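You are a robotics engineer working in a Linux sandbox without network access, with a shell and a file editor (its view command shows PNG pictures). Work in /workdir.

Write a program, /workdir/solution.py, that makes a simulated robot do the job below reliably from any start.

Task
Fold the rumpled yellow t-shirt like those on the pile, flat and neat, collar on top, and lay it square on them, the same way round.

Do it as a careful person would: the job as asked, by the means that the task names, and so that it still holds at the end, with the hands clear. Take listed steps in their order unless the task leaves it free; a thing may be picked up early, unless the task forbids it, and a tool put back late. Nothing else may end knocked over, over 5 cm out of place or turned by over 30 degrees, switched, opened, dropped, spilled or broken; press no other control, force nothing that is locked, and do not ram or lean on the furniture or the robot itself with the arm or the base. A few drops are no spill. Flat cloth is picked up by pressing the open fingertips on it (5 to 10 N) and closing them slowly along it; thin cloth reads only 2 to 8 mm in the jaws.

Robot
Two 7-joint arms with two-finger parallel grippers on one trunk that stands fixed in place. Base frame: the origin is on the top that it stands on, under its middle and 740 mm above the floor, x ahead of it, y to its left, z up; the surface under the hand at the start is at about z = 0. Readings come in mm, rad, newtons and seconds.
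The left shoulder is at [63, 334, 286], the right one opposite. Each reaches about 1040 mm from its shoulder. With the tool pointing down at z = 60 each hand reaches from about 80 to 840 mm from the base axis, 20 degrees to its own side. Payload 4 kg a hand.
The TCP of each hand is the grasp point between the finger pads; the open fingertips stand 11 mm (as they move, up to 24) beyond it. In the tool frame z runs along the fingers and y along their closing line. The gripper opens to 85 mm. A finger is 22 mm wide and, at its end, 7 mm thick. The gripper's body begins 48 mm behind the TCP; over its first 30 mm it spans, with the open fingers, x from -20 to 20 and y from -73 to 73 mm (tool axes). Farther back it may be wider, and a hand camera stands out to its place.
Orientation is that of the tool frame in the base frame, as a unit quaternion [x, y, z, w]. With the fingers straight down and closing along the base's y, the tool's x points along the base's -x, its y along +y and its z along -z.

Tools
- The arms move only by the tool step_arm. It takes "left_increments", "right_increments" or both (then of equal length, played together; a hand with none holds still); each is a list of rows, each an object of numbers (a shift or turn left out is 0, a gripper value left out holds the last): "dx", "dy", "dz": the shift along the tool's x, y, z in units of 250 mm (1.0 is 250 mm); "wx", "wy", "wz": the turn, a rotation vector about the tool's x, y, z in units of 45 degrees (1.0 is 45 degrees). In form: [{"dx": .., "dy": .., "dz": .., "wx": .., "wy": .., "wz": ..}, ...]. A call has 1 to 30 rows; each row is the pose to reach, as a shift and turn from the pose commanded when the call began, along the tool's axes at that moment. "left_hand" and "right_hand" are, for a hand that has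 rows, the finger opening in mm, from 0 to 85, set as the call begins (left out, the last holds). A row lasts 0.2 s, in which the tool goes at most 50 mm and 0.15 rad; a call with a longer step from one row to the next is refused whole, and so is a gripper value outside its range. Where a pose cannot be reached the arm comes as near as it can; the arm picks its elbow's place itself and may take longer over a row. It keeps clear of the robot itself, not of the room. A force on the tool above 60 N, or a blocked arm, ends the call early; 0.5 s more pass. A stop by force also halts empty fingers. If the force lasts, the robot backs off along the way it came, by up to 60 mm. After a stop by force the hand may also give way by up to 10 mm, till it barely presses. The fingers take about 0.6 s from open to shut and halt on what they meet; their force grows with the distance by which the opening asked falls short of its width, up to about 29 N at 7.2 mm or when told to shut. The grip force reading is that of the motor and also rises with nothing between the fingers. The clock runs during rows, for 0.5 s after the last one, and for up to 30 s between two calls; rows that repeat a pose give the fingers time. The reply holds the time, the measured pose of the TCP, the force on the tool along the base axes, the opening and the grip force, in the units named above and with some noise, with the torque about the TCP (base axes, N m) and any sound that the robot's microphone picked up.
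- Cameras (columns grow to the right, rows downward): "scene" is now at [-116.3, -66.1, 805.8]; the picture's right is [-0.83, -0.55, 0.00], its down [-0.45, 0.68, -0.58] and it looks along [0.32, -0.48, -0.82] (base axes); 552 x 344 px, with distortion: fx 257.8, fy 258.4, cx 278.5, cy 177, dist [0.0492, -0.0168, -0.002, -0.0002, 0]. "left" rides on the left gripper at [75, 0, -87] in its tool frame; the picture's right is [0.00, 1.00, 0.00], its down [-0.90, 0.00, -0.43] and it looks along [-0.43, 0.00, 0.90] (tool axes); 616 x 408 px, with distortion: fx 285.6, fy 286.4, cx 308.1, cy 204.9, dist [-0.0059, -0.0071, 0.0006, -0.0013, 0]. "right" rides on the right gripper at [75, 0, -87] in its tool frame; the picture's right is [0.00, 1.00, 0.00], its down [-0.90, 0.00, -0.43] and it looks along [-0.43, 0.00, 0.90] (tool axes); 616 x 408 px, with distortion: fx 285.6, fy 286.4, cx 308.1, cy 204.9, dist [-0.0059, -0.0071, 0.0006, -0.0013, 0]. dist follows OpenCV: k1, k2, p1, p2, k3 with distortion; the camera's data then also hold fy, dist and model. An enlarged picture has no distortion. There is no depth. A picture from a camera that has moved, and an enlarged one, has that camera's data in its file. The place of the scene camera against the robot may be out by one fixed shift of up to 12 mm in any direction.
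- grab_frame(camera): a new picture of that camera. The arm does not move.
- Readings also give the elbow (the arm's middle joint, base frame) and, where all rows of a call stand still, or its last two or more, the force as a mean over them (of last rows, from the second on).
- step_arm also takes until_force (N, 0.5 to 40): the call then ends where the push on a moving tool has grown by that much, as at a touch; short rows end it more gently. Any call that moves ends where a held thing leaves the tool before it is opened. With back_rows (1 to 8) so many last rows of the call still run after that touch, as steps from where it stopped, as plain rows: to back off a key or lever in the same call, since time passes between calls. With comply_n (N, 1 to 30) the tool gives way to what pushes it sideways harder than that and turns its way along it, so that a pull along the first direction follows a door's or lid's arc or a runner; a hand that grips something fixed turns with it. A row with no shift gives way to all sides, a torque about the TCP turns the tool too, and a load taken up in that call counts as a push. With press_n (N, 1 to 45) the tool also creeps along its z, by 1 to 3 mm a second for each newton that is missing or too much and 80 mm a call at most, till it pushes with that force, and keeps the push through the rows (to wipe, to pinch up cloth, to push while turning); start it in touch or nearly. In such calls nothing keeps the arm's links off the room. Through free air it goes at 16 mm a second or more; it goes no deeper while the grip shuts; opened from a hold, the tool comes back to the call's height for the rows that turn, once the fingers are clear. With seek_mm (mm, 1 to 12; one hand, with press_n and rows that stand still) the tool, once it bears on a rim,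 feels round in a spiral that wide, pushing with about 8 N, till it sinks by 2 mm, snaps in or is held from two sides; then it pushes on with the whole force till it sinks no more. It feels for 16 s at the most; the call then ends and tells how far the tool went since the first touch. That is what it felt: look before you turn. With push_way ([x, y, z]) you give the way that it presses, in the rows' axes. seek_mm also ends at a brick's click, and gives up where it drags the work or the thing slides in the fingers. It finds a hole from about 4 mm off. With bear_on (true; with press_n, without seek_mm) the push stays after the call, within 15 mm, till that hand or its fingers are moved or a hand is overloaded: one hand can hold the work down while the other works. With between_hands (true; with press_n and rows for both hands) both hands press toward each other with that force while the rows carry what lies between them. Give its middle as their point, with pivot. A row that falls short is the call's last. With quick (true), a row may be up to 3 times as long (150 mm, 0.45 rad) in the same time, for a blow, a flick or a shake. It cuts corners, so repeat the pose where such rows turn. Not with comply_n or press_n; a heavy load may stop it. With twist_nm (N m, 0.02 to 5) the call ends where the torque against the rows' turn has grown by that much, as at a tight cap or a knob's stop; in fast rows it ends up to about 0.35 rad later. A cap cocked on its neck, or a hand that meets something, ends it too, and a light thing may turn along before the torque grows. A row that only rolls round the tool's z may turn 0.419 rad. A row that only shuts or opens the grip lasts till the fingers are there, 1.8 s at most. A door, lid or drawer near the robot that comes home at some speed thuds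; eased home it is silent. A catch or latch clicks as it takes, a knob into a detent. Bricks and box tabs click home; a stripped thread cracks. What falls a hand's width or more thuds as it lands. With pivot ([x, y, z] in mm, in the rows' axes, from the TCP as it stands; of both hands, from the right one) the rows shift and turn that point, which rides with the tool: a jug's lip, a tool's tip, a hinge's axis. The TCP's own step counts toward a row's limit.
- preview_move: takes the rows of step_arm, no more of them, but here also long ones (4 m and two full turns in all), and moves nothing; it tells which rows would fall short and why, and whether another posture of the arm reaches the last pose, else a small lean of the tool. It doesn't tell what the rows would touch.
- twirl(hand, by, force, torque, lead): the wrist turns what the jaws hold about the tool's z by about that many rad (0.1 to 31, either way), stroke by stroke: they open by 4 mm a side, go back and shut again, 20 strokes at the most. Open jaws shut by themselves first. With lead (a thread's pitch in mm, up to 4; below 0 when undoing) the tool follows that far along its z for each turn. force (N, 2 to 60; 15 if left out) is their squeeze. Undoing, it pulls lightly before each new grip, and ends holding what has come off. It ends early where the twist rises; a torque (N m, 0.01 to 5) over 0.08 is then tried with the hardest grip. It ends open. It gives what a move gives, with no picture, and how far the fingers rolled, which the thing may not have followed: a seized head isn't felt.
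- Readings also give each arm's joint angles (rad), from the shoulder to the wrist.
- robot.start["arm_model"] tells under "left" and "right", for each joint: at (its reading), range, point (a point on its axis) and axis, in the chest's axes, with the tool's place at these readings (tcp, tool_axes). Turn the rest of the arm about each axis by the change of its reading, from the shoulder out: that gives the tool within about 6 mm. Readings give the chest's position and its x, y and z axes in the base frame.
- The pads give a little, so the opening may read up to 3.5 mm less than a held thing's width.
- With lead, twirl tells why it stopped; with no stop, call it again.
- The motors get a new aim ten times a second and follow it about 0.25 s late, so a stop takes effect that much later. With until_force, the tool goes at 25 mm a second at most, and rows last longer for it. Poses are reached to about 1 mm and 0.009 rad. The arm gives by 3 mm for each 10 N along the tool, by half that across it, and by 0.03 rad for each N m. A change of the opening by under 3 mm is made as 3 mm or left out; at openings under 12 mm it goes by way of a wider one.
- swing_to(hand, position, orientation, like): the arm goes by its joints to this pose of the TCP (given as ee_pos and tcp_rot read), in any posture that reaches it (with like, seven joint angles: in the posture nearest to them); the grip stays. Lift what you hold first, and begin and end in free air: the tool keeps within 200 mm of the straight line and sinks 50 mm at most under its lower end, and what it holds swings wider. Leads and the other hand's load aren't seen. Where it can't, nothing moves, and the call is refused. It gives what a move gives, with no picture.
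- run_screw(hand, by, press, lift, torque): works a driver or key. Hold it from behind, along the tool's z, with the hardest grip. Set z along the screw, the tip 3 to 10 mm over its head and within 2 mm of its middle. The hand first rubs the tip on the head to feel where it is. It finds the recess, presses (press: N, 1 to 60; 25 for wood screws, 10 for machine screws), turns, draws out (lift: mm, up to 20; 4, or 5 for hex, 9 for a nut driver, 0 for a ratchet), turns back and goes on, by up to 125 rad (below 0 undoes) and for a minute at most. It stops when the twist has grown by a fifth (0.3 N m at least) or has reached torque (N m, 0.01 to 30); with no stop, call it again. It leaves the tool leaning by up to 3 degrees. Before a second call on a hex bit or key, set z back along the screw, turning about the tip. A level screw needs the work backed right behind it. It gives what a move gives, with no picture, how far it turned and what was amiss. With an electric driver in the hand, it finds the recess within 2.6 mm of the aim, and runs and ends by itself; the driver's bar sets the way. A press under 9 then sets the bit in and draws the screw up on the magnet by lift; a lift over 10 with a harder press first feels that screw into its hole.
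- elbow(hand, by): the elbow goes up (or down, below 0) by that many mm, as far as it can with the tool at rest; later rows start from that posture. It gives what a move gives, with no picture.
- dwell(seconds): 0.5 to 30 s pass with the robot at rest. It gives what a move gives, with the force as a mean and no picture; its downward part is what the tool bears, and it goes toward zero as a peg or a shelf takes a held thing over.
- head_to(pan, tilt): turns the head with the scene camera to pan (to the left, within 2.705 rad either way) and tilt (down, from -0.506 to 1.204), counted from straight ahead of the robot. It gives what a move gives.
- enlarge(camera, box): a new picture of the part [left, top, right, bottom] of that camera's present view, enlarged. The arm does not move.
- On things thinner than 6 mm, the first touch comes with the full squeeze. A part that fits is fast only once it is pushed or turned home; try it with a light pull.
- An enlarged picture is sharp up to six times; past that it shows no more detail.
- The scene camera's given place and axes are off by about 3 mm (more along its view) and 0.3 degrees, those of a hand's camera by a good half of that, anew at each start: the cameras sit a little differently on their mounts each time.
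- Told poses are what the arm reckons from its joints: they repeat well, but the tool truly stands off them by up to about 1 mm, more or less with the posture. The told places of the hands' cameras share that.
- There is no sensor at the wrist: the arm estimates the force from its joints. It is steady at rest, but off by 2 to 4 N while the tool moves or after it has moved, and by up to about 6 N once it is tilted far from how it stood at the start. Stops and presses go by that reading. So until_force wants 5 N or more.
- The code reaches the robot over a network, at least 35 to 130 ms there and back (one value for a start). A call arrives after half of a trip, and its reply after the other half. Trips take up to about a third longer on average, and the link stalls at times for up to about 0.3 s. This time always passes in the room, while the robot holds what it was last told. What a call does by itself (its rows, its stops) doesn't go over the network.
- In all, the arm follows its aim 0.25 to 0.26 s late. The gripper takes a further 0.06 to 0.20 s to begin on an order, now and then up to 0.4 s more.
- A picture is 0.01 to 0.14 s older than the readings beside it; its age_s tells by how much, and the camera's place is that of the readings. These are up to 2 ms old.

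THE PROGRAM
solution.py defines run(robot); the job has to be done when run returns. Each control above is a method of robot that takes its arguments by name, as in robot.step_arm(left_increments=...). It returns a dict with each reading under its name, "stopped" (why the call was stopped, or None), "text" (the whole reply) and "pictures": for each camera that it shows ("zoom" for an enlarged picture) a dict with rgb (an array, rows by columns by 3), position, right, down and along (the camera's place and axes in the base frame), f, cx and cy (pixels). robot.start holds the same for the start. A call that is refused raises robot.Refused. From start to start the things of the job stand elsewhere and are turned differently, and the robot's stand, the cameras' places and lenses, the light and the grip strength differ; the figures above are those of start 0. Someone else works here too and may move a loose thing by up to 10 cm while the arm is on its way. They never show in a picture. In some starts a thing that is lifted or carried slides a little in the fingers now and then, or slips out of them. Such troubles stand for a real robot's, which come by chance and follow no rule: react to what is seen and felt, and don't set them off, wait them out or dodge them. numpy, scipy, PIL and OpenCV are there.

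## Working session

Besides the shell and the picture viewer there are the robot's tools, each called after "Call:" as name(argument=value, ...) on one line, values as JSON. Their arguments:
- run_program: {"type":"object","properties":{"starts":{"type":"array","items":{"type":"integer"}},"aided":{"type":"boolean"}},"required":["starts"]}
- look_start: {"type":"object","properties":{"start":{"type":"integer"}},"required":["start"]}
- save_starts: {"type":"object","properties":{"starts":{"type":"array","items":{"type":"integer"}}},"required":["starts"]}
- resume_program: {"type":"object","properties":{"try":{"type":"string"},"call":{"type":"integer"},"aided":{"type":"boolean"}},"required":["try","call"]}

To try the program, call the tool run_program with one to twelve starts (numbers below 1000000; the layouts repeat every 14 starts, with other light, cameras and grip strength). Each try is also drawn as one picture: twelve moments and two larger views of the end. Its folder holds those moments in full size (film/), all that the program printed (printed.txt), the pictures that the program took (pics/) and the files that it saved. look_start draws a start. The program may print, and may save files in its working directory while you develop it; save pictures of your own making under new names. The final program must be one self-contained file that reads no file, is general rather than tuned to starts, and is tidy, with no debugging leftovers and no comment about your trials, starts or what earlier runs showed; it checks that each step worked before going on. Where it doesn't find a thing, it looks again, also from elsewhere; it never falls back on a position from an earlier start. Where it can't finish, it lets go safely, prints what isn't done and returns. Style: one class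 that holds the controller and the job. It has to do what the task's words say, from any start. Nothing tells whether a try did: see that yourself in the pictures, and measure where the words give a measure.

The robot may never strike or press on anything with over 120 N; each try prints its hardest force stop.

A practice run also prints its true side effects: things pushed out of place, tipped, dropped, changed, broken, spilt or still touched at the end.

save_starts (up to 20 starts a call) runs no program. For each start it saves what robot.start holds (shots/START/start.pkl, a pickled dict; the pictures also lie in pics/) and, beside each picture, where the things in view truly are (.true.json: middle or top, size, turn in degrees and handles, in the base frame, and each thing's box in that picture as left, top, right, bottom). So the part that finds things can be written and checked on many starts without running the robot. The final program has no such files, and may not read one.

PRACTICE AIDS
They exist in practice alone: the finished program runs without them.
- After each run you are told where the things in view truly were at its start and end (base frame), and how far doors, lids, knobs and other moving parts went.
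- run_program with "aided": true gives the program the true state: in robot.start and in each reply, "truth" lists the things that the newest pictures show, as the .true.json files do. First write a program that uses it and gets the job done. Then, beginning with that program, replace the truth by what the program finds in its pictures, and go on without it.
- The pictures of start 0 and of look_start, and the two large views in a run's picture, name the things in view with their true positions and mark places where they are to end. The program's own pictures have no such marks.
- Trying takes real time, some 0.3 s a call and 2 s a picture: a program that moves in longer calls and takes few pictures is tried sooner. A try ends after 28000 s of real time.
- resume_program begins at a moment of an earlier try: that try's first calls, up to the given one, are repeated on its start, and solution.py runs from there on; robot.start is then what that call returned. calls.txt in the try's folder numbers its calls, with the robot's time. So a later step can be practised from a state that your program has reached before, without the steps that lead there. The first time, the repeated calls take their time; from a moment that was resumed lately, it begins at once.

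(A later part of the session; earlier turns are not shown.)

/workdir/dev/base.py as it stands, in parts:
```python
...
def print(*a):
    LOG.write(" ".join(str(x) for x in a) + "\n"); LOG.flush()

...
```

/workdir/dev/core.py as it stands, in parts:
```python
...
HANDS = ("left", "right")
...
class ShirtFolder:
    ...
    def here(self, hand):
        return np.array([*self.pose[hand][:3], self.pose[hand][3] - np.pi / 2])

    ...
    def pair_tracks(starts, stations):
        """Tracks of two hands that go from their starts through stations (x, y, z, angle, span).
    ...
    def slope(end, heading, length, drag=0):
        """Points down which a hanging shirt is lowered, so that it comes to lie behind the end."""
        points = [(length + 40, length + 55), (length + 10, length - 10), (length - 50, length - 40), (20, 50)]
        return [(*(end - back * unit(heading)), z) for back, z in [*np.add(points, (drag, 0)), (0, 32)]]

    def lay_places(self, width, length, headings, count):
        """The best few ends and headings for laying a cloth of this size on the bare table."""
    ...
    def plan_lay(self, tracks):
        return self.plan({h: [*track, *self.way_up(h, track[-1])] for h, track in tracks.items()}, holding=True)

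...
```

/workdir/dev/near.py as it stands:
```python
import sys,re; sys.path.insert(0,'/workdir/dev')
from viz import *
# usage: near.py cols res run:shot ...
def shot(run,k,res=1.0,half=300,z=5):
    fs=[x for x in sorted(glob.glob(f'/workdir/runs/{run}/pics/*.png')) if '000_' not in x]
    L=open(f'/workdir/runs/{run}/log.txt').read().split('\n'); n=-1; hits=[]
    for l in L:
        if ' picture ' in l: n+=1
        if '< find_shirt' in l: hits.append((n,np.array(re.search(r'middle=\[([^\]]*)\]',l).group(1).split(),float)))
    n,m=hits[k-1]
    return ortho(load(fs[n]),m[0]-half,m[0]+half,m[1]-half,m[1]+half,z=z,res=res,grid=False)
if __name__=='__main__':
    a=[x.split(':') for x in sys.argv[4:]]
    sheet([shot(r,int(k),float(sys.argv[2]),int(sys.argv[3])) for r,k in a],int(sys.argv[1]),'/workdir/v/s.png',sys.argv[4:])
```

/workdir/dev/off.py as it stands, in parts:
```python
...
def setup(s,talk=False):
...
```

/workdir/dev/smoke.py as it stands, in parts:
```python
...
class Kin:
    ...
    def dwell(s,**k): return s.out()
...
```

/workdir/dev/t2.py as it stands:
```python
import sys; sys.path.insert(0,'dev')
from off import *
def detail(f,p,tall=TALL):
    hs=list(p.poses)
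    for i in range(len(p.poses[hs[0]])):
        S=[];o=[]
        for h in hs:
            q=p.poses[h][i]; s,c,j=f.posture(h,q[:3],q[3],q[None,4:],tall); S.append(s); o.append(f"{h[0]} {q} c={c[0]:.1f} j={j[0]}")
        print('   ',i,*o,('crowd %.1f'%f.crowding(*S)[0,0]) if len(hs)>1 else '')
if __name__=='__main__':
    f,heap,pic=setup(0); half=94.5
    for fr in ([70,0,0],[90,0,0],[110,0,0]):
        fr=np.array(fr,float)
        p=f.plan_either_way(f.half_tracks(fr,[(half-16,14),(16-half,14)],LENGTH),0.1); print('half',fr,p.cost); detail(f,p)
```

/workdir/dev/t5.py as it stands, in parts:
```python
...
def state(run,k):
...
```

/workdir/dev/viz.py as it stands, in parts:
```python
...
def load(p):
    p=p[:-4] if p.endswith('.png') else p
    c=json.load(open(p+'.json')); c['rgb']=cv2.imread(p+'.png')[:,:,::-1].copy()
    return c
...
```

View /workdir/v/s.png

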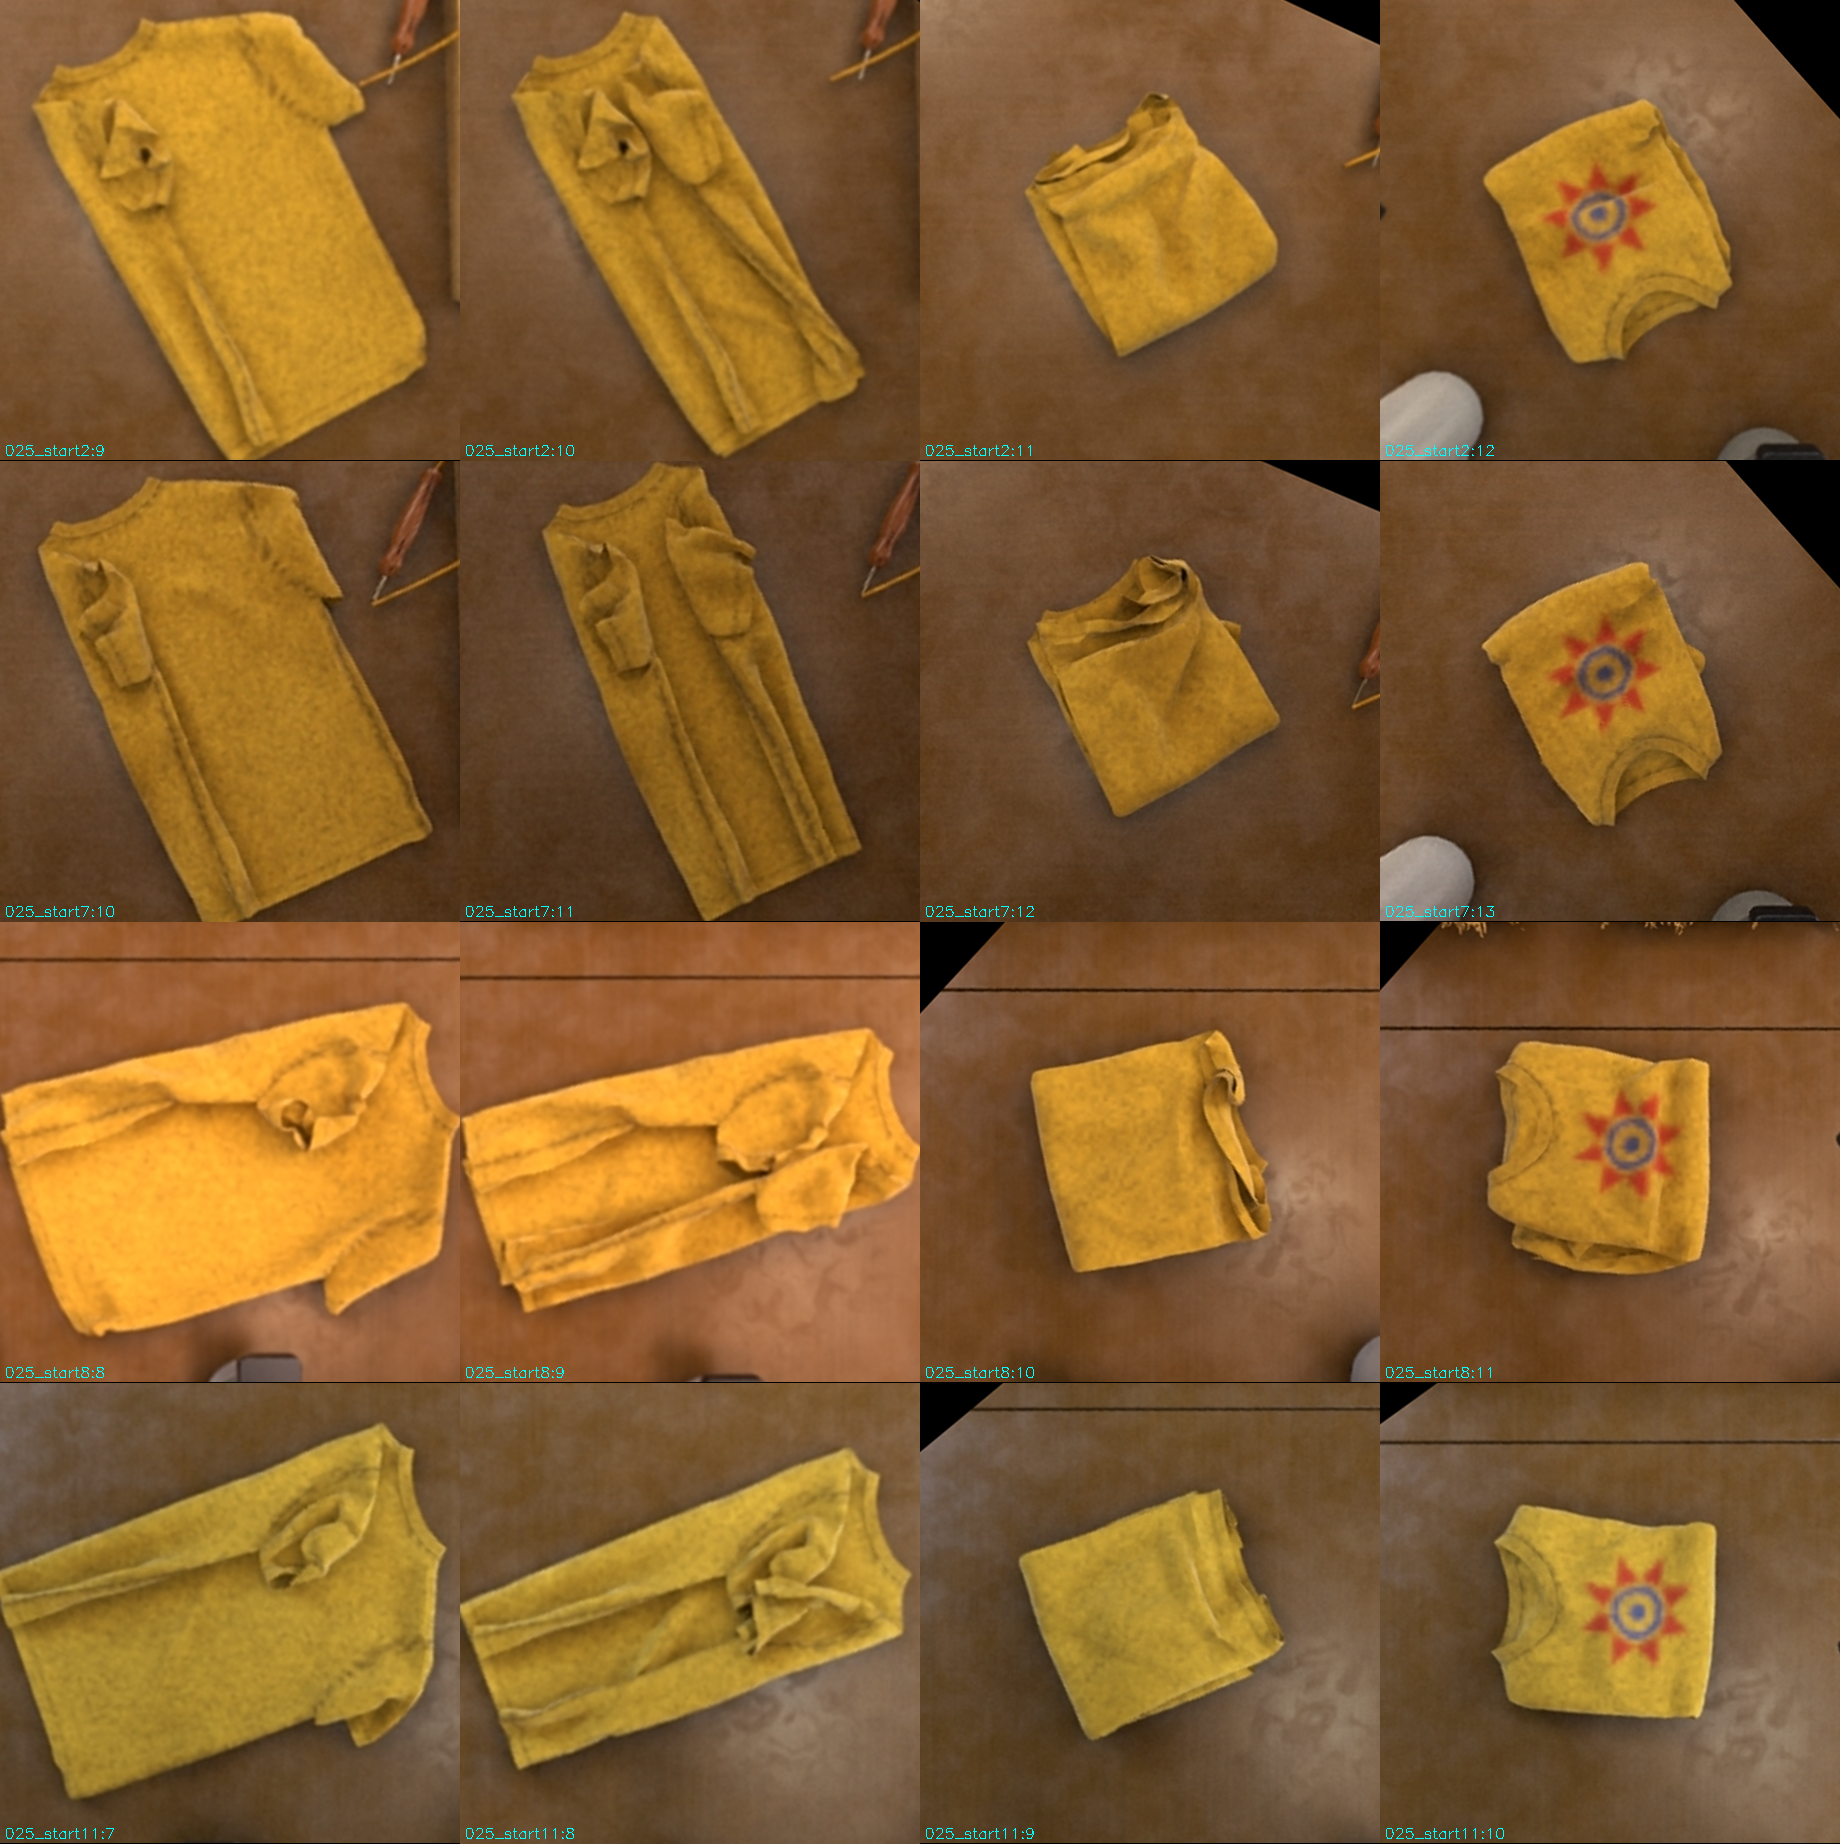

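```bash
cd /workdir; for s in 0 6 8; do echo == $s; grep -B7 -m1 "TROUBLE" runs/025_start$s/log.txt | cut -c1-330; done; echo; grep -A12 -m1 Traceback runs/025_start0/log.txt | tail -5; tail -12 runs/025_start0/log.txt | cut -c1-200; echo == 8; tail -9 runs/025_start8/log.txt | cut -c1-420; echo == 5;  grep -B5 -m1 "TROUBLE" runs/025_start5/log.txt | cut -c1-330; tail -8 runs/025_start5/log.txt | cut -c1-330
```

```text
== 0
  #30 [92.3] step 3 {} |r [111, 140, 113] F=[2.3, -1.5, 2.4] w=40.0 g=0.1 j=[1.1, 0.7, -0.5, 1.7, 0.4, 0.9, 0.4] 
  #31 [93.9] step 7 {'quick': True} |r [112, 136, 466] F=[0.4, -1.9, 1.5] w=40.0 g=0.0 j=[1.2, 0.3, -0.4, 1.0, 0.1, 1.7, 0.7] 
    NOTE ['right hand out of reach, approached as far as the arm can: row 4 (row 4: the arm would meet the other arm; short by 25.0 mm and 0.035 rad)']
  #32 [94.6] step 3 {'quick': True} |r [112, 136, 466] F=[-0.1, -1.3, 1.8] w=40.0 g=0.1 j=[1.2, 0.3, -0.4, 1.0, 0.1, 1.8, 0.7] 
    NOTE ['right hand out of reach, approached as far as the arm can: row 1 (row 1: the arm would meet the other arm; short by 84.0 mm and 0.035 rad)']
  #33 [95.4] step 3 {'quick': True} |r [112, 136, 466] F=[0.0, -1.5, 2.0] w=40.0 g=0.1 j=[1.2, 0.3, -0.4, 1.0, 0.1, 1.8, 0.7] 
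    NOTE ['right hand out of reach, approached as far as the arm can: row 1 (row 1: the arm would meet the other arm; short by 97.0 mm and 0.035 rad)']
  TROUBLE in draw_out an arm was held up
== 6
  #52 [141.0] step 3 {} |r [140, 137, 107] F=[-0.3, 1.2, -0.7] w=40.0 g=0.0 j=[1.3, 0.6, -0.1, 1.7, 0.1, 0.8, -0.9] 
  #53 [141.9] step 7 {'quick': True} |r [140, 139, 178] F=[-2.3, 1.2, -3.2] w=40.0 g=0.1 j=[1.3, 0.5, -0.1, 1.6, 0.0, 1.0, -0.9] 
    NOTE ['right hand out of reach, approached as far as the arm can: row 1 (row 1: the arm would meet the other arm; short by 25.0 mm and 0.0 rad)']
  #54 [142.6] step 6 {'quick': True} |r [140, 138, 177] F=[-2.2, 1.5, -4.1] w=40.0 g=0.1 j=[1.3, 0.5, -0.1, 1.6, 0.0, 1.0, -0.9] 
    NOTE ['right hand out of reach, approached as far as the arm can: row 1 (row 1: the arm would meet the other arm; short by 101.0 mm and 0.0 rad)']
  #55 [143.4] step 6 {'quick': True} |r [140, 138, 177] F=[-2.3, 1.5, -4.2] w=40.0 g=0.0 j=[1.3, 0.5, -0.1, 1.6, 0.0, 1.0, -0.9] 
    NOTE ['right hand out of reach, approached as far as the arm can: row 1 (row 1: the arm would meet the other arm; short by 101.0 mm and 0.0 rad)']
  TROUBLE in draw_out an arm was held up
== 8
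  #66 [173.1] step 12 {} |l [301, 205, 487] F=[-0.5, -1.5, 0.2] w=3.9 g=8.0 j=[0.5, -0.1, 0.0, 1.3, 0.0, 1.9, -0.2] |r [302, -195, 487] F=[1.4, 0.4, -0.6] w=3.7 g=25.9 j=[0.8, -0.1, 0.2, 1.3, 0.0, 1.9, 1.4] 
  #67 [175.1] step 14 {'until_force': 5.5} |l [301, 230, 488] F=[-0.3, -5.4, 1.2] w=3.9 g=8.8 j=[0.5, -0.1, 0.1, 1.4, 0.0, 1.9, -0.2] |r [302, -220, 487] F=[-0.2, 4.9, -0.4] w=3.7 g=25.6 j=[0.7, -0.1, 0.3, 1.4, 0.0, 1.9, 1.5] STOPPED stopped in row 7 (right hand): the force on the tool changed by as much as was asked; the comman
    NOTE ["stopped in row 7 (right hand): the force on the tool changed by as much as was asked; the commanded pose now lies on the row's line, as far along as the tool got"]
  #68 [175.9] step 1 {} |l [301, 224, 488] F=[-1.2, -2.6, 0.3] w=3.9 g=7.5 j=[0.5, -0.1, 0.1, 1.4, 0.0, 1.9, -0.2] |r [302, -215, 488] F=[1.0, 3.1, 0.0] w=3.7 g=25.3 j=[0.7, -0.1, 0.3, 1.4, 0.0, 1.9, 1.5] 
   < lift 438.10
[176s 1410r] > lay_down (438.10, 330, ((0.37, 1.94), (0.37, -1.20), (0.67, 2.24), (0.67, -0.90), (0.97, 2.54), (0.97, -0.60), (1.27, 2.84), (1.27, -0.30), (1.57, 3.14)))
[176s 1411r] > finish_lay ({cost=526.29}, [351.5  50. ])
  TROUBLE in finish_lay there is no room to lay the shirt down

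    out = plain(*a, **k) if static else plain(self, *a, **k)
                                        ~~~~~^^^^^^^^^^^^^^^
  File "solution.py", line 824, in spread_out
    plan, placed = self.choose_pair(tips, None if last == "tip" else self.released), False
                   ~~~~~~~~~~~~~~~~^^^^^^^^^^^^^^^^^^^^^^^^^^^^^^^^^^^^^^^^^^^^^^^^
  File "solution.py", line 824, in spread_out
    plan, placed = self.choose_pair(tips, None if last == "tip" else self.released), False
                   ~~~~~~~~~~~~~~~~^^^^^^^^^^^^^^^^^^^^^^^^^^^^^^^^^^^^^^^^^^^^^^^^
  File "solution.py", line 1157, in method
    out = plain(*a, **k) if static else plain(self, *a, **k)
                                        ~~~~~^^^^^^^^^^^^^^^
  File "solution.py", line 846, in choose_pair
    across = unit(bearing(held[0] - held[1]) + np.pi / 2)
                                    ~~~~^^^
IndexError: index 1 is out of bounds for axis 0 with size 1

END 884.4872758388519
== 8
  #228 [564.9] step 4 {'quick': True} |r [244, -376, 540] F=[0.6, 0.6, -0.6] w=85.1 g=0.0 j=[-0.2, -0.5, 0.0, 1.5, 0.0, 1.8, -0.0] 
  #229 [565.7] swin 0 {'hand': 'right'} |r [244, -376, 540] F=[0.2, 1.0, -0.2] w=85.1 g=0.1 j=[-0.2, -0.4, 0.0, 1.5, 0.0, 1.8, -0.0] 
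  #230 [568.0] step 3 {'quick': True, 'right_hand': 85.0} |r [356, -402, 314] F=[3.0, 1.1, -1.5] w=85.1 g=0.0 j=[-0.2, -0.5, 0.0, 2.5, 0.0, 0.3, 0.0] 
    NOTE ['right hand out of reach, approached as far as the arm can: row 3 (row 3: joint 4 at its end (1 is at the shoulder); short by 16.0 mm and 0.035 rad)']
  #231 [568.8] step 1 {'quick': True, 'right_hand': 85.0} |r [357, -402, 314] F=[1.7, 1.1, -1.6] w=85.1 g=0.1 j=[-0.2, -0.5, 0.0, 2.5, 0.0, 0.3, 0.0] 
    NOTE ['right hand out of reach, approached as far as the arm can: row 1 (row 1: joint 4 at its end (1 is at the shoulder); short by 16.0 mm and 0.035 rad)']
  #232 [569.5] step 1 {'quick': True, 'right_hand': 85.0} |r [357, -402, 314] F=[1.8, 0.8, -1.4] w=85.1 g=0.1 j=[-0.2, -0.5, 0.0, 2.5, 0.0, 0.3, 0.0] 
    NOTE ['right hand out of reach, approached as far as the arm can: row 1 (row 1: joint 4 at its end (1 is at the shoulder); short by 16.0 mm and 0.035 rad)']
END 2978.7601103782654
== 5
    NOTE ['left hand out of reach, approached as far as the arm can: row 2 (row 2: the arm would meet the other arm; short by 62.0 mm and 0.105 rad)', 'right hand out of reach, approached as far as the arm can: row 2 (row 2: the arm would meet the other arm; short by 62.0 mm and 0.0 rad)']
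  #192 [480.3] step 7 {'quick': True} |l [478, 394, 244] F=[0.7, 0.6, -1.6] w=40.0 g=0.0 j=[0.6, 0.5, 1.2, 1.7, -0.6, 1.3, 0.5] |r [103, 246, 252] F=[-2.6, 1.2, -0.8] w=40.0 g=0.0 j=[1.0, 0.5, -0.5, 1.6, 0.0, 0.7, -0.9] 
    NOTE ['left hand out of reach, approached as far as the arm can: row 1 (row 1: the arm would meet the other arm; short by 27.0 mm and 0.052 rad)', 'right hand out of reach, approached as far as the arm can: row 1 (row 1: the arm would meet the other arm; short by 18.0 mm and 0.0 rad)']
  #193 [481.0] step 6 {'quick': True} |l [478, 394, 244] F=[0.6, 0.5, -1.8] w=40.0 g=0.1 j=[0.6, 0.5, 1.2, 1.7, -0.6, 1.3, 0.5] |r [103, 246, 252] F=[-1.4, 1.7, -1.1] w=40.0 g=0.0 j=[1.0, 0.5, -0.5, 1.6, 0.0, 0.7, -0.9] STOPPED stopped in row 1 (left hand): the arm was blocked (arm near the other arm); the commanded pose is now 
    NOTE ['left hand out of reach, approached as far as the arm can: row 1 (row 1: the arm would meet the other arm; short by 96.0 mm and 0.157 rad)', 'right hand out of reach, approached as far as the arm can: row 1 (row 1: the arm would meet the other arm; short by 87.0 mm and 0.105 rad)', 'stopped in row 1 (left hand): the ar
  TROUBLE in finish_lay an arm was held up
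    NOTE ['right hand out of reach, approached as far as the arm can: row 1 (row 1: the arm would meet the other arm; short by 21.0 mm and 0.0 rad)']
  #196 [483.7] step 14 {} |l [478, 394, 297] F=[0.8, 1.8, -1.5] w=40.0 g=0.0 j=[0.5, 0.5, 1.2, 1.6, -0.5, 1.5, 0.5] |r [103, 246, 286] F=[-1.3, 1.4, -0.6] w=40.0 g=0.1 j=[1.0, 0.4, -0.5, 1.5, 0.0, 0.8, -0.9] 
    NOTE ['left hand out of reach, approached as far as the arm can: row 1 (row 1: the arm would meet the other arm; short by 19.0 mm and 0.017 rad)', 'right hand out of reach, approached as far as the arm can: row 1 (row 1: the arm would meet the other arm; short by 34.0 mm and 0.0 rad)']
  #197 [484.5] step 14 {} |l [477, 394, 305] F=[1.4, 0.9, -0.9] w=40.0 g=0.0 j=[0.5, 0.5, 1.2, 1.5, -0.5, 1.5, 0.4] |r [103, 246, 286] F=[-1.3, 1.4, -0.8] w=40.0 g=0.1 j=[1.0, 0.4, -0.5, 1.5, 0.0, 0.8, -0.9] 
    NOTE ['left hand out of reach, approached as far as the arm can: row 1 (row 1: the arm would meet the other arm; short by 18.0 mm and 0.017 rad)', 'right hand out of reach, approached as far as the arm can: row 1 (row 1: the arm would meet the other arm; short by 43.0 mm and 0.0 rad)']
  TROUBLE in let_go an arm was held up
  TROUBLE in spread_out an arm was held up
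END 3093.8100061416626
```

```bash
cd /workdir; export OMP_NUM_THREADS=1 OPENBLAS_NUM_THREADS=1; grep -h "> finish_lay\|> lay_down\|VARIANT\|> draw_out\|> lay_face" runs/025_start{4,8,2,3,1}/log.txt | cut -c1-150 | grep -v "lay_face\|draw_out\|VARIANT" | awk '{$1="";$2="";print}' | cut -c1-75 | paste - - | head -40; cat > dev/t8.py <<'E'
import sys; sys.path.insert(0,'dev')
from smoke import *
from t2 import detail
f,heap,pic=setup(0); f.robot=Kin(f.robot.start); f.reply=f.robot.dwell()
f.work_middle=np.array([300,6.])
f.pose={'left':np.array([301,224,488,2.9,0,0.]),'right':np.array([302,-215,488,4.9,0,0.])}
starts={h:f.here(h) for h in HANDS}
angles=np.pi/2+np.linspace(-1.2,1.2,9); ways={a+s*np.pi/2:a for a in angles for s in (1,-1)}
span,length=438,330
for floor,end,heading in f.lay_places(span+110,length,ways,16):
    p=f.plan_lay(f.pair_tracks(starts,[(*q,ways[heading],span) for q in f.slope(end,heading,length)]))
    print(round(floor,1),end,round(heading,2),round(p.cost))
E
python3 dev/t8.py; grep "state" runs/025_start{4,8,2,1}/log.txt | tail -n 12 | cut -c1-220 | grep -v None
```

```text
  > lay_down (450.40, 330, ((0.37, 1.94), (0.37, -1.20), (0.67, 2.24), (0.6	  > finish_lay ({cost=1060.99}, [258.5 80. ])
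  > lay_down (460.90, 330, ((0.37, 1.94), (0.37, -1.20), (0.67, 2.24), (0.6	  > finish_lay ({cost=927.66}, [291.5 80. ])
  > lay_down (487.40, 330, ((0.37, 1.94), (0.37, -1.20), (0.67, 2.24), (0.6	  > finish_lay ({cost=631.61}, [291.5 80. ])
  > lay_down (500.00, 330, ((0.37, 1.94), (0.37, -1.20), (0.67, 2.24), (0.6	  > finish_lay ({cost=1018.98}, [291.5 110. ])
  > lay_down (513.10, 330, ((0.37, 1.94), (0.37, -1.20), (0.67, 2.24), (0.6	  > finish_lay ({cost=852.80}, [291.5 110. ])
  > lay_down (470.50, 330, ((0.37, 1.94), (0.37, -1.20), (0.67, 2.24), (0.6	  > finish_lay ({cost=772.50}, [291.5 80. ])
  > lay_down (521.70, 330, ((0.37, 1.94), (0.37, -1.20), (0.67, 2.24), (0.6	  > finish_lay ({cost=762.04}, [291.5 110. ])
  > lay_down (496.91, 330, ((0.37, 1.94), (0.37, -1.20), (0.67, 2.24), (0.6	  > finish_lay ({cost=1031.62}, [291.5 110. ])
  > lay_down (438.10, 330, ((0.37, 1.94), (0.37, -1.20), (0.67, 2.24), (0.6	  > finish_lay ({cost=526.29}, [351.5 50. ])
  > lay_down (381.12, 420, ((0.37, 1.94), (0.37, -1.20), (0.67, 2.24), (0.6	  > finish_lay ({cost=447.37}, [260.56 15.85])
  > lay_down (452.11, 330, ((0.37, 1.94), (0.37, -1.20), (0.67, 2.24), (0.6	  > finish_lay ({cost=26.42}, [351.5 -70. ])
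  > finish_lay ({cost=277.78}, [281.37 7.22])	  > lay_down (462.21, 330, ((0.37, 1.94), (0.37, -1.20), (0.67, 2.24), (0.6
  > finish_lay ({cost=25.48}, [386.19 8.41])	  > lay_down (450.40, 330, ((0.37, 1.94), (0.37, -1.20), (0.67, 2.24), (0.6
  > finish_lay ({cost=14.50}, [386.19 8.41])	  > lay_down (360.60, 420, ((0.37, 1.94), (0.37, -1.20), (0.67, 2.24), (0.6
  > finish_lay ({cost=88.08}, [371.51 76.16])	  > lay_down (357.60, 420, ((0.37, 1.94), (0.37, -1.20), (0.67, 2.24), (0.6
  > finish_lay ({cost=96.10}, [371.51 76.16])	  > lay_down (261.89, 390, ((-0.25, 1.32), (0.00, 1.57), (0.15, 1.72), (2.9
  > finish_lay ({cost=17.67}, [376.23 103.53])	  > finish_lay ({cost=11.83}, [370.4 124.86])
  > lay_down (388.70, 420, ((0.37, 1.94), (0.37, -1.20), (0.67, 2.24), (0.6	  > finish_lay ({cost=26.65}, [358.49 113.84])
  > lay_down (446.60, 330, ((0.37, 1.94), (0.37, -1.20), (0.67, 2.24), (0.6	  > finish_lay ({cost=17.17}, [386.19 8.41])
  > lay_down (231.23, 420, ((0.37, 1.94), (0.37, -1.20), (0.67, 2.24), (0.6	  > finish_lay ({cost=8.60}, [350.56 75.85])
  > lay_down (311.50, 390, ((0.10, -1.47), (0.39, -1.18), (0.69, -0.88), (0	  > finish_lay ({cost=14.95}, [414.5 140. ])
  > lay_down (434.60, 330, ((0.37, 1.94), (0.37, -1.20), (0.67, 2.24), (0.6	  > finish_lay ({cost=10.87}, [347.69 136.32])
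  > finish_lay ({cost=650.47}, [377.07 129.47])	  > lay_down (454.80, 330, ((0.37, 1.94), (0.37, -1.20), (0.67, 2.24), (0.6
  > finish_lay ({cost=18.26}, [386.19 8.41])	  > lay_down (289.21, 420, ((0.37, 1.94), (0.37, -1.20), (0.67, 2.24), (0.6
  > finish_lay ({cost=13.63}, [404.01 126.72])	  > lay_down (508.40, 330, ((0.37, 1.94), (0.37, -1.20), (0.67, 2.24), (0.6
  > finish_lay ({cost=37.32}, [351.5 -70. ])	
0.4 [470.  20.] -0.3 1201
0.5 [140. 110.] 2.84 716
0.7 [470.  20.] 0.3 301
0.7 [ 140. -100.] 3.44 431
0.9 [170. -10.] 3.14 693
0.9 [500. -10.] 0.0 150
1.0 [470. -40.] 0.3 1334
1.0 [200.  50.] 3.14 1038
1.0 [530.  50.] 0.0 533
1.1 [470. -40.] -0.3 1411
1.2 [170. 170.] 2.84 604
1.3 [170. -70.] 3.14 719
1.3 [500. -70.] 0.0 36
1.3 [ 140. -160.] 3.44 766
1.4 [170.  50.] 2.84 894
1.4 [470.  80.] -0.3 62
runs/025_start4/log.txt:   state namespace(frame=array([ 583.2 , -484.72,    1.59]), size=array([184.5 , 224.44]), top=37.184092996724736) [150.   248.    -1.25] [256.   2.]
runs/025_start8/log.txt:   state namespace(frame=array([ 683.2 , -482.57,    1.59]), size=array([184.53, 224.35]), top=35.923098501416256) [212.   216.    -1.25] [300.   6.]
runs/025_start8/log.txt:   state namespace(frame=array([ 683.74, -482.31,    1.6 ]), size=array([184.37, 225.08]), top=35.923098501416256) [212.   216.    -1.25] [300.   6.]
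runs/025_start2/log.txt:   state namespace(frame=array([686.72, 681.38,  -3.12]), size=array([185.04, 220.74]), top=36.016494197052154) [184.     8.     0.56] [396. 130.]
runs/025_start2/log.txt:   state namespace(frame=array([685.79, 681.51,  -3.12]), size=array([185.22, 222.64]), top=36.016494197052154) [184.     8.     0.56] [396. 130.]
runs/025_start1/log.txt:   state namespace(frame=array([ 681.84, -487.24,    1.63]), size=array([184.45, 225.68]), top=33.47340747305887) [184.   216.    -1.19] [298.   6.]
```

```bash
cd /workdir; for s in 2 7 8 11 3 13; do echo == $s; grep -h "VARIANT\|< flaws\|> lay_face\|< find_shirt\|> draw_out\|> lay_down" runs/025_start$s/log.txt | sed -e 's/.*< find_shirt.*ink=\([0-9]*\).*/@ink \1/' -e 's/.*> lay_face_down.*), \([0-9]*, [0-9]*, .*\)/lay \1/' -e 's/.*< flaws.*{/{/' -e 's/.*draw_out.*/draw/' -e 's/.*lay_down (\([0-9]*\).*/down \1/' | tr '\n' ' ' | tr '@' '\n' | tail -n +2 | cat -n | cut -c1-200; done; rm -f v/s.png; python3 dev/near.py 5 1.6 300 025_start2:{5,6,7,8} 025_start7:{5,6,7,8,9} 025_start8:{6,7} 025_start11:{4,5,6} 025_start13:{5,6,7} 025_start3:{5,6}
```

```text
== 2
     1	ink 0 draw 
     2	ink 0 down 462 
     3	ink 0 down 450 
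     4	ink 4932 down 360 
     5	ink 0 {sides=40.76 top=9.79 hem=70.53 sleeves=38.59})    VARIANT D drag 0 span 259 lay 32, 5, True, False, True) down 357 
     6	ink 5016 {sides=50.49 top=7.62 hem=81.44 sleeves=28.75}) lay 32, 8, False, True, False) down 261 
     7	ink 0 {sides=16.40 top=7.19 hem=14.95 sleeves=27.32})    VARIANT B drag 0 span 282 lay 32, 16, True, False, True) 
     8	ink 0 {sides=3.70 top=5.41 hem=4.15 sleeves=35.68}) 
     9	ink 0 
    10	ink 0 
    11	ink 0 
    12	ink 4768 
== 7
     1	ink 0 draw 
     2	ink 0 down 448 
     3	ink 0 {sides=77.01 top=27.36 hem=97.41 sleeves=112.27})    VARIANT A drag 0 span 294 lay 38, 18, True, False, True) down 400 
     4	ink 0 {sides=26.72 top=30.48 hem=67.68 sleeves=110.48})    VARIANT A drag 70 span 286 lay 38, 18, True, False, True) 
     5	ink 0 {sides=10.67 top=19.88 hem=33.75 sleeves=70.17}) lay 32, 8, False, False, True) down 325 
     6	ink 0 {sides=8.58 top=22.78 hem=42.94 sleeves=49.70})    VARIANT D drag 0 span 306 lay 32, 5, True, False, False) 
     7	ink 0 {sides=4.50 top=6.85 hem=19.20 sleeves=57.34}) lay 32, 8, False, False, False) down 261 
     8	ink 0 {sides=10.21 top=9.15 hem=4.15 sleeves=46.11})    VARIANT C drag 0 span 315 lay 34, 22, True, False, False) 
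     9	ink 0 {sides=5.94 top=5.69 hem=-1.46 sleeves=63.05}) 
    10	ink 0 
    11	ink 0 
    12	ink 0 
    13	ink 4752 
== 8
     1	ink 0 draw 
     2	ink 0 draw 
     3	ink 0 down 438 
     4	ink 0 down 381 
     5	ink 0 down 452 
     6	ink 0 {sides=45.13 top=21.84 hem=108.65 sleeves=13.43})    VARIANT A drag 70 span 302 lay 38, 18, True, False, False) 
     7	ink 0 {sides=6.85 top=5.10 hem=4.01 sleeves=42.28}) 
     8	ink 0 
     9	ink 0 
    10	ink 0 
    11	ink 4868 
== 11
     1	ink 0 draw 
     2	ink 3868 down 463 
     3	ink 3408 {sides=6.76 top=58.06 hem=28.26 sleeves=8.77})    VARIANT C drag 0 span 311 lay 34, 22, True, True, False) down 263 
     4	ink 0 {sides=17.02 top=10.84 hem=50.86 sleeves=23.01}) lay 32, 8, False, False, False) down 262 
     5	ink 0 {sides=3.77 top=6.41 hem=3.55 sleeves=29.74})    VARIANT D drag 0 span 312 lay 32, 5, True, False, False) 
     6	ink 0 {sides=4.85 top=6.12 hem=0.26 sleeves=37.46}) 
     7	ink 0 
     8	ink 0 
     9	ink 0 
    10	ink 4684 
== 3
     1	ink 0 draw 
     2	ink 0 down 388 
     3	ink 0 down 446 
     4	ink 0 down 231 
     5	ink 3728 {sides=88.28 top=23.99 hem=148.58 sleeves=76.56}) lay 32, 8, False, True, True) down 311 
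     6	ink 316 {sides=57.72 top=30.90 hem=109.42 sleeves=74.49})    VARIANT B drag 70 span 332 lay 32, 16, True, False, False) down 434 
     7	ink 4920 {sides=31.46 top=32.43 hem=115.85 sleeves=108.99})    VARIANT A drag 70 span 280 lay 38, 18, True, True, True) 
     8	ink 0 down 454 
     9	ink 4636 down 289 
== 13
     1	ink 0 draw 
     2	ink 0 down 295 
     3	ink 0 down 344 
     4	ink 0 {sides=29.91 top=43.17 hem=91.74 sleeves=99.62})    VARIANT C drag 70 span 328 lay 34, 22, True, False, False) down 280 
     5	ink 0 {sides=25.38 top=48.03 hem=75.90 sleeves=91.71}) lay 32, 8, False, False, True) down 281 
     6	ink 0 down 418 
     7	ink 128 down 350 
     8	ink 2520 down 321 
     9	ink 4396 {sides=49.13 top=13.18 hem=74.77 sleeves=39.95}) lay 32, 8, False, True, False) down 261 
```

View /workdir/v/s.png

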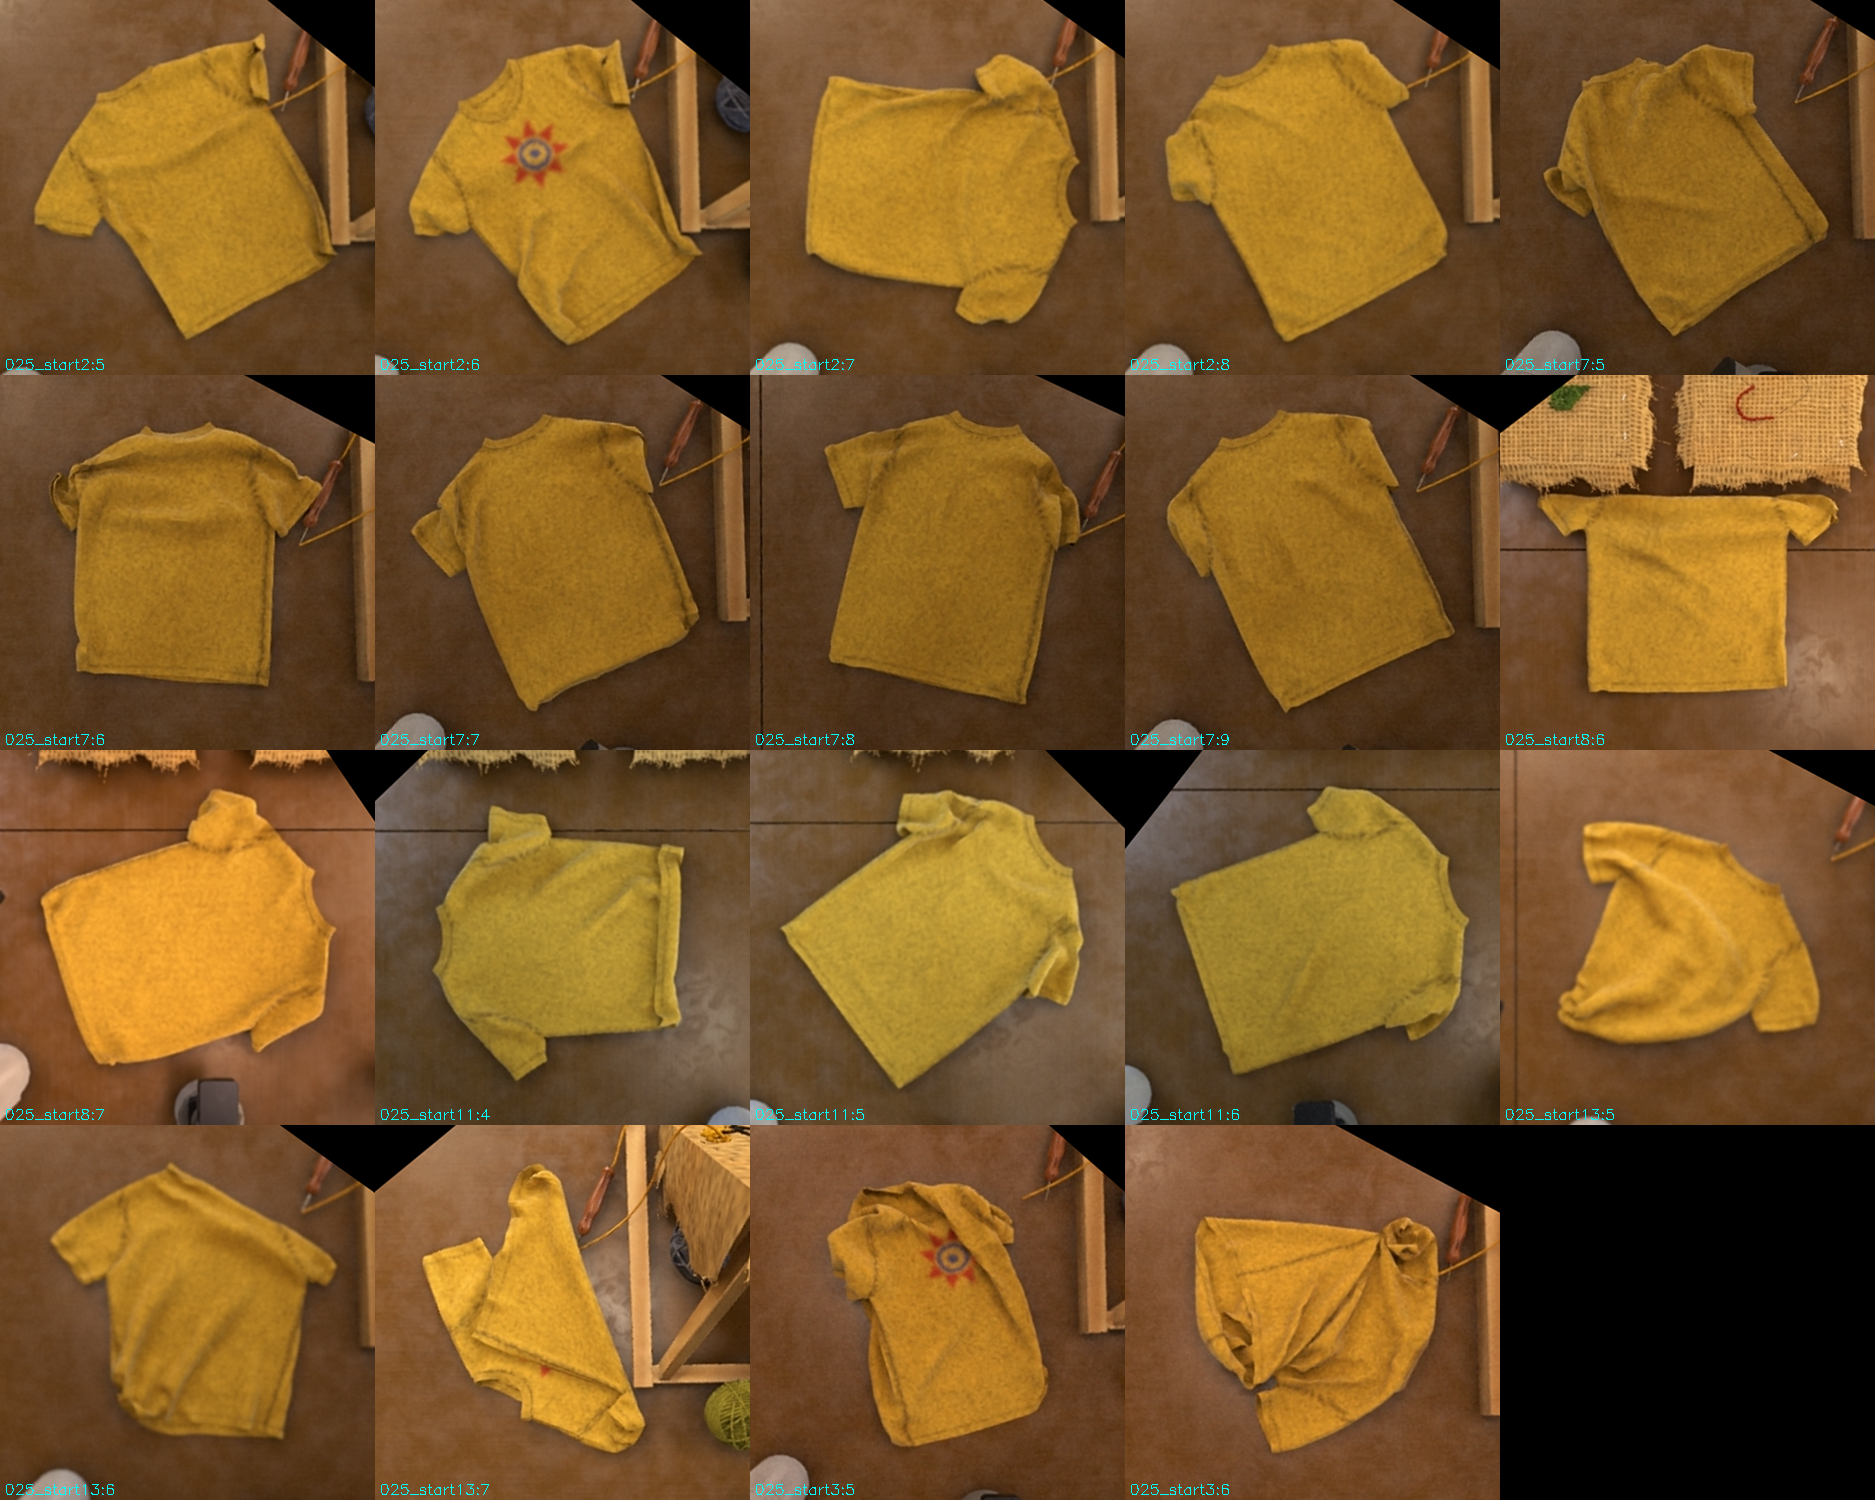

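```bash
cd /workdir; for s in 2 7 8 11; do echo == $s; grep "TRUTH \[" runs/025_start$s/log.txt | tail -8 | cut -c1-140; done; python3 - <<'E'
import json,glob
t=json.load(open('shots/0/pics/000_scene.true.json'))
for o in t['things']:
    if 'shirt' in o['name']: print(o)
E
grep -l "top_z" -r runs/01[0-9]*/log.txt runs/01[0-9]*/printed.txt 2>/dev/null | head; grep -n "" runs/025_start2/calls.txt | sed -n '208,216p'
```

```text
== 2
    TRUTH [[251, -124, 2], [114, 138, 2], [380, 297, 1], [525, 15, 1]] [545, 195, 6] 0.91 32.0
    TRUTH [[243, -127, 2], [161, 44, 26], [442, 171, 24], [521, 13, 1]] [545, 194, 6] 0.72 37.0
    TRUTH [[225, -93, 9], [170, 26, 27], [446, 164, 25], [498, 90, 10]] [548, 184, 7] 0.51 37.0
    TRUTH [[577, 121, 25], [534, 204, 10], [447, 166, 18], [494, 88, 9]] [543, 181, 5] 0.26 46.0
    TRUTH [[211, 34, 2], [164, 152, 6], [219, 176, 12], [268, 88, 21]] [159, 102, 2] 0.28 37.0
    TRUTH [[211, 34, 2], [164, 152, 6], [219, 176, 12], [268, 88, 21]] [159, 102, 2] 0.28 37.0
    TRUTH [[677, 559, 16], [655, 675, 55], [715, 708, 51], [737, 606, 62]] [632, 667, 43] 0.29 76.0
    TRUTH [[677, 559, 16], [655, 675, 55], [715, 708, 51], [737, 606, 62]] [632, 667, 43] 0.29 76.0
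== 7
    TRUTH [[241, -111, 12], [128, 149, 5], [377, 307, 1], [512, 31, 1]] [565, 201, 2] 0.89 27.0
    TRUTH [[239, -111, 9], [161, 74, 18], [454, 229, 22], [511, 31, 1]] [561, 205, 2] 0.71 37.0
    TRUTH [[203, -18, 19], [167, 66, 19], [463, 217, 22], [514, 62, 24]] [568, 188, 2] 0.52 36.0
    TRUTH [[608, 152, 7], [560, 217, 7], [475, 214, 13], [549, 65, 11]] [578, 195, 2] 0.26 45.0
    TRUTH [[196, 83, 6], [172, 169, 9], [193, 186, 23], [272, 55, 11]] [152, 106, 2] 0.26 38.0
    TRUTH [[196, 83, 6], [172, 169, 9], [193, 186, 23], [272, 55, 11]] [152, 106, 2] 0.26 38.0
    TRUTH [[585, 600, 53], [580, 703, 54], [611, 739, 63], [665, 581, 50]] [554, 693, 49] 0.28 83.0
    TRUTH [[585, 600, 53], [580, 703, 54], [611, 739, 63], [665, 581, 50]] [554, 693, 49] 0.28 83.0
== 8
    TRUTH [[235, -210, 2], [224, 100, 10], [513, 179, 1], [506, -279, 5]] [472, -50, 1] 0.71 28.0
    TRUTH [[72, 163, 2], [338, 260, 12], [507, -22, 2], [175, -112, 4]] [328, -176, 2] 0.9 32.0
    TRUTH [[70, 166, 2], [270, 240, 16], [287, -69, 16], [175, -112, 4]] [328, -179, 2] 0.73 35.0
    TRUTH [[147, 199, 24], [260, 239, 17], [273, -65, 20], [220, -104, 13]] [319, -180, 2] 0.56 34.0
    TRUTH [[238, -198, 13], [357, -164, 30], [271, -60, 21], [218, -103, 11]] [318, -173, 2] 0.28 45.0
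    TRUTH [[240, 30, 12], [382, 31, 14], [307, -65, 5], [241, -45, 24]] [345, 35, 12] 0.29 38.0
    TRUTH [[240, 30, 12], [382, 31, 14], [307, -65, 5], [241, -45, 24]] [345, 35, 12] 0.29 38.0
    TRUTH [[561, -473, 24], [692, -402, 56], [663, -530, 46], [591, -539, 66]] [695, -416, 59] 0.32 79.0
== 11
    TRUTH [[92, 148, 7], [387, 245, 11], [518, -34, 1], [154, -144, 1]] [386, -198, 2] 0.94 28.0
    TRUTH [[94, 152, 6], [288, 215, 19], [353, -89, 26], [154, -144, 2]] [391, -194, 2] 0.71 28.0
    TRUTH [[198, 189, 16], [279, 215, 20], [356, -84, 21], [319, -73, 24]] [387, -191, 2] 0.53 36.0
    TRUTH [[355, -219, 9], [408, -195, 7], [354, -84, 20], [320, -79, 27]] [387, -183, 2] 0.28 38.0
    TRUTH [[344, -38, 10], [419, -31, 5], [380, -121, 5], [371, -151, 5]] [390, -31, 4] 0.27 34.0
    TRUTH [[344, -38, 10], [419, -31, 5], [380, -121, 5], [371, -151, 5]] [390, -31, 4] 0.27 34.0
    TRUTH [[743, -520, 53], [802, -519, 57], [801, -601, 47], [796, -632, 46]] [807, -511, 61] 0.28 75.0
    TRUTH [[743, -520, 53], [802, -519, 57], [801, -601, 47], [796, -632, 46]] [807, -511, 61] 0.28 75.0
{'name': 'yellow t-shirt', 'centre': [379.0, -457.0, 26.0], 'corners': [[289.0, -357.0, 7.0], [335.0, -563.0, 8.0], [487.0, -503.0, 5.0], [455.0, -390.0, 23.0]], 'top_z': 73.0, 'own_corners': [[362.0, -449.0, 1.0], [391.0, -510.0, 1.0], [409.0, -547.0, 5.0], [321.0, -378.0, 1.0]], 'lies_open': 0.24, 'neck': [369.0, -572.0, 1.0], 'box': [201, 145, 254, 200]}
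{'name': 'folded yellow t-shirt', 'centre': [682.0, -485.0, 31.0], 'size': [189.0, 229.0, 21.0], 'yaw': 1.0, 'tilt': 0, 'foot_top_z': [21.0, 42.0], 'box': [145, 110, 207, 154]}
208:208 542.4 s step_arm
209:209 542.4 s grab_frame
210:210 543.7 s step_arm
211:211 555.7 s swing_to
212:212 557.9 s swing_to
213:213 560.8 s step_arm
214:214 562.0 s step_arm
215:215 563.1 s step_arm
216:216 565.0 s step_arm
```

```bash
cd /workdir; cat > solution.py <<'E'
import time, os
def run(robot):
    t=time.time()
    robot.dwell(seconds=10)
    print(time.strftime("%X",time.gmtime(t)), time.time()-t, os.path.exists("/workdir/runs/025_start7/state.pkl"), os.cpu_count(), sorted(robot.start)[:30])
E
```

```text
(no output)
```

Call:
resume_program(try="025_start7", call=3, aided=true)

```text
start 7: the program ran to its end; ended at 24 s after 1 calls; force stops 0; side effects: none; picture: runs/026_start7/film.png
truly, at the start (base frame, mm): yellow t-shirt middle [597.0, 374.0, 26.0], its own corners (two of the hem, then the upper outer ends) [[593.0, 355.0, 1.0], [646.0, 396.0, 1.0], [679.0, 422.0, 5.0], [532.0, 299.0, 1.0]], the middle of its top edge [711.0, 388.0, 1.0], 24% lying open; heart practice frame middle [337.0, 681.0, 25.0], turned 180.0 degrees; maple punch needle middle [531.0, -86.0, 11.0], turned 155.0 degrees; yarn ball middle [455.0, -252.0, 34.0], turned -150.0 degrees; folded yellow t-shirt middle [635.0, 681.0, 31.0], turned 91.0 degrees; folded yellow t-shirt middle [624.0, 689.0, 10.0], turned 89.0 degrees
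truly, at the end (base frame, mm): yellow t-shirt middle [597.0, 374.0, 26.0], its own corners (two of the hem, then the upper outer ends) [[593.0, 355.0, 1.0], [646.0, 396.0, 1.0], [679.0, 422.0, 5.0], [532.0, 299.0, 1.0]], the middle of its top edge [711.0, 388.0, 1.0], 24% lying open
14:55:20 4.486466407775879 True 2 ['arm_model', 'chest axes', 'chest position', 'head pan, tilt', 'left_ee_pos', 'left_elbow', 'left_ft_force', 'left_gripper_force', 'left_joint angles', 'left_moment', 'left_tcp_rot', 'left_width', 'pictures', 'right_ee_pos', 'right_elbow', 'right_ft_force', 'right_gripper_force', 'right_joint angles', 'right_moment', 'right_tcp_rot', 'right_width', 'stopped', 'text', 'time', 'truth']
```

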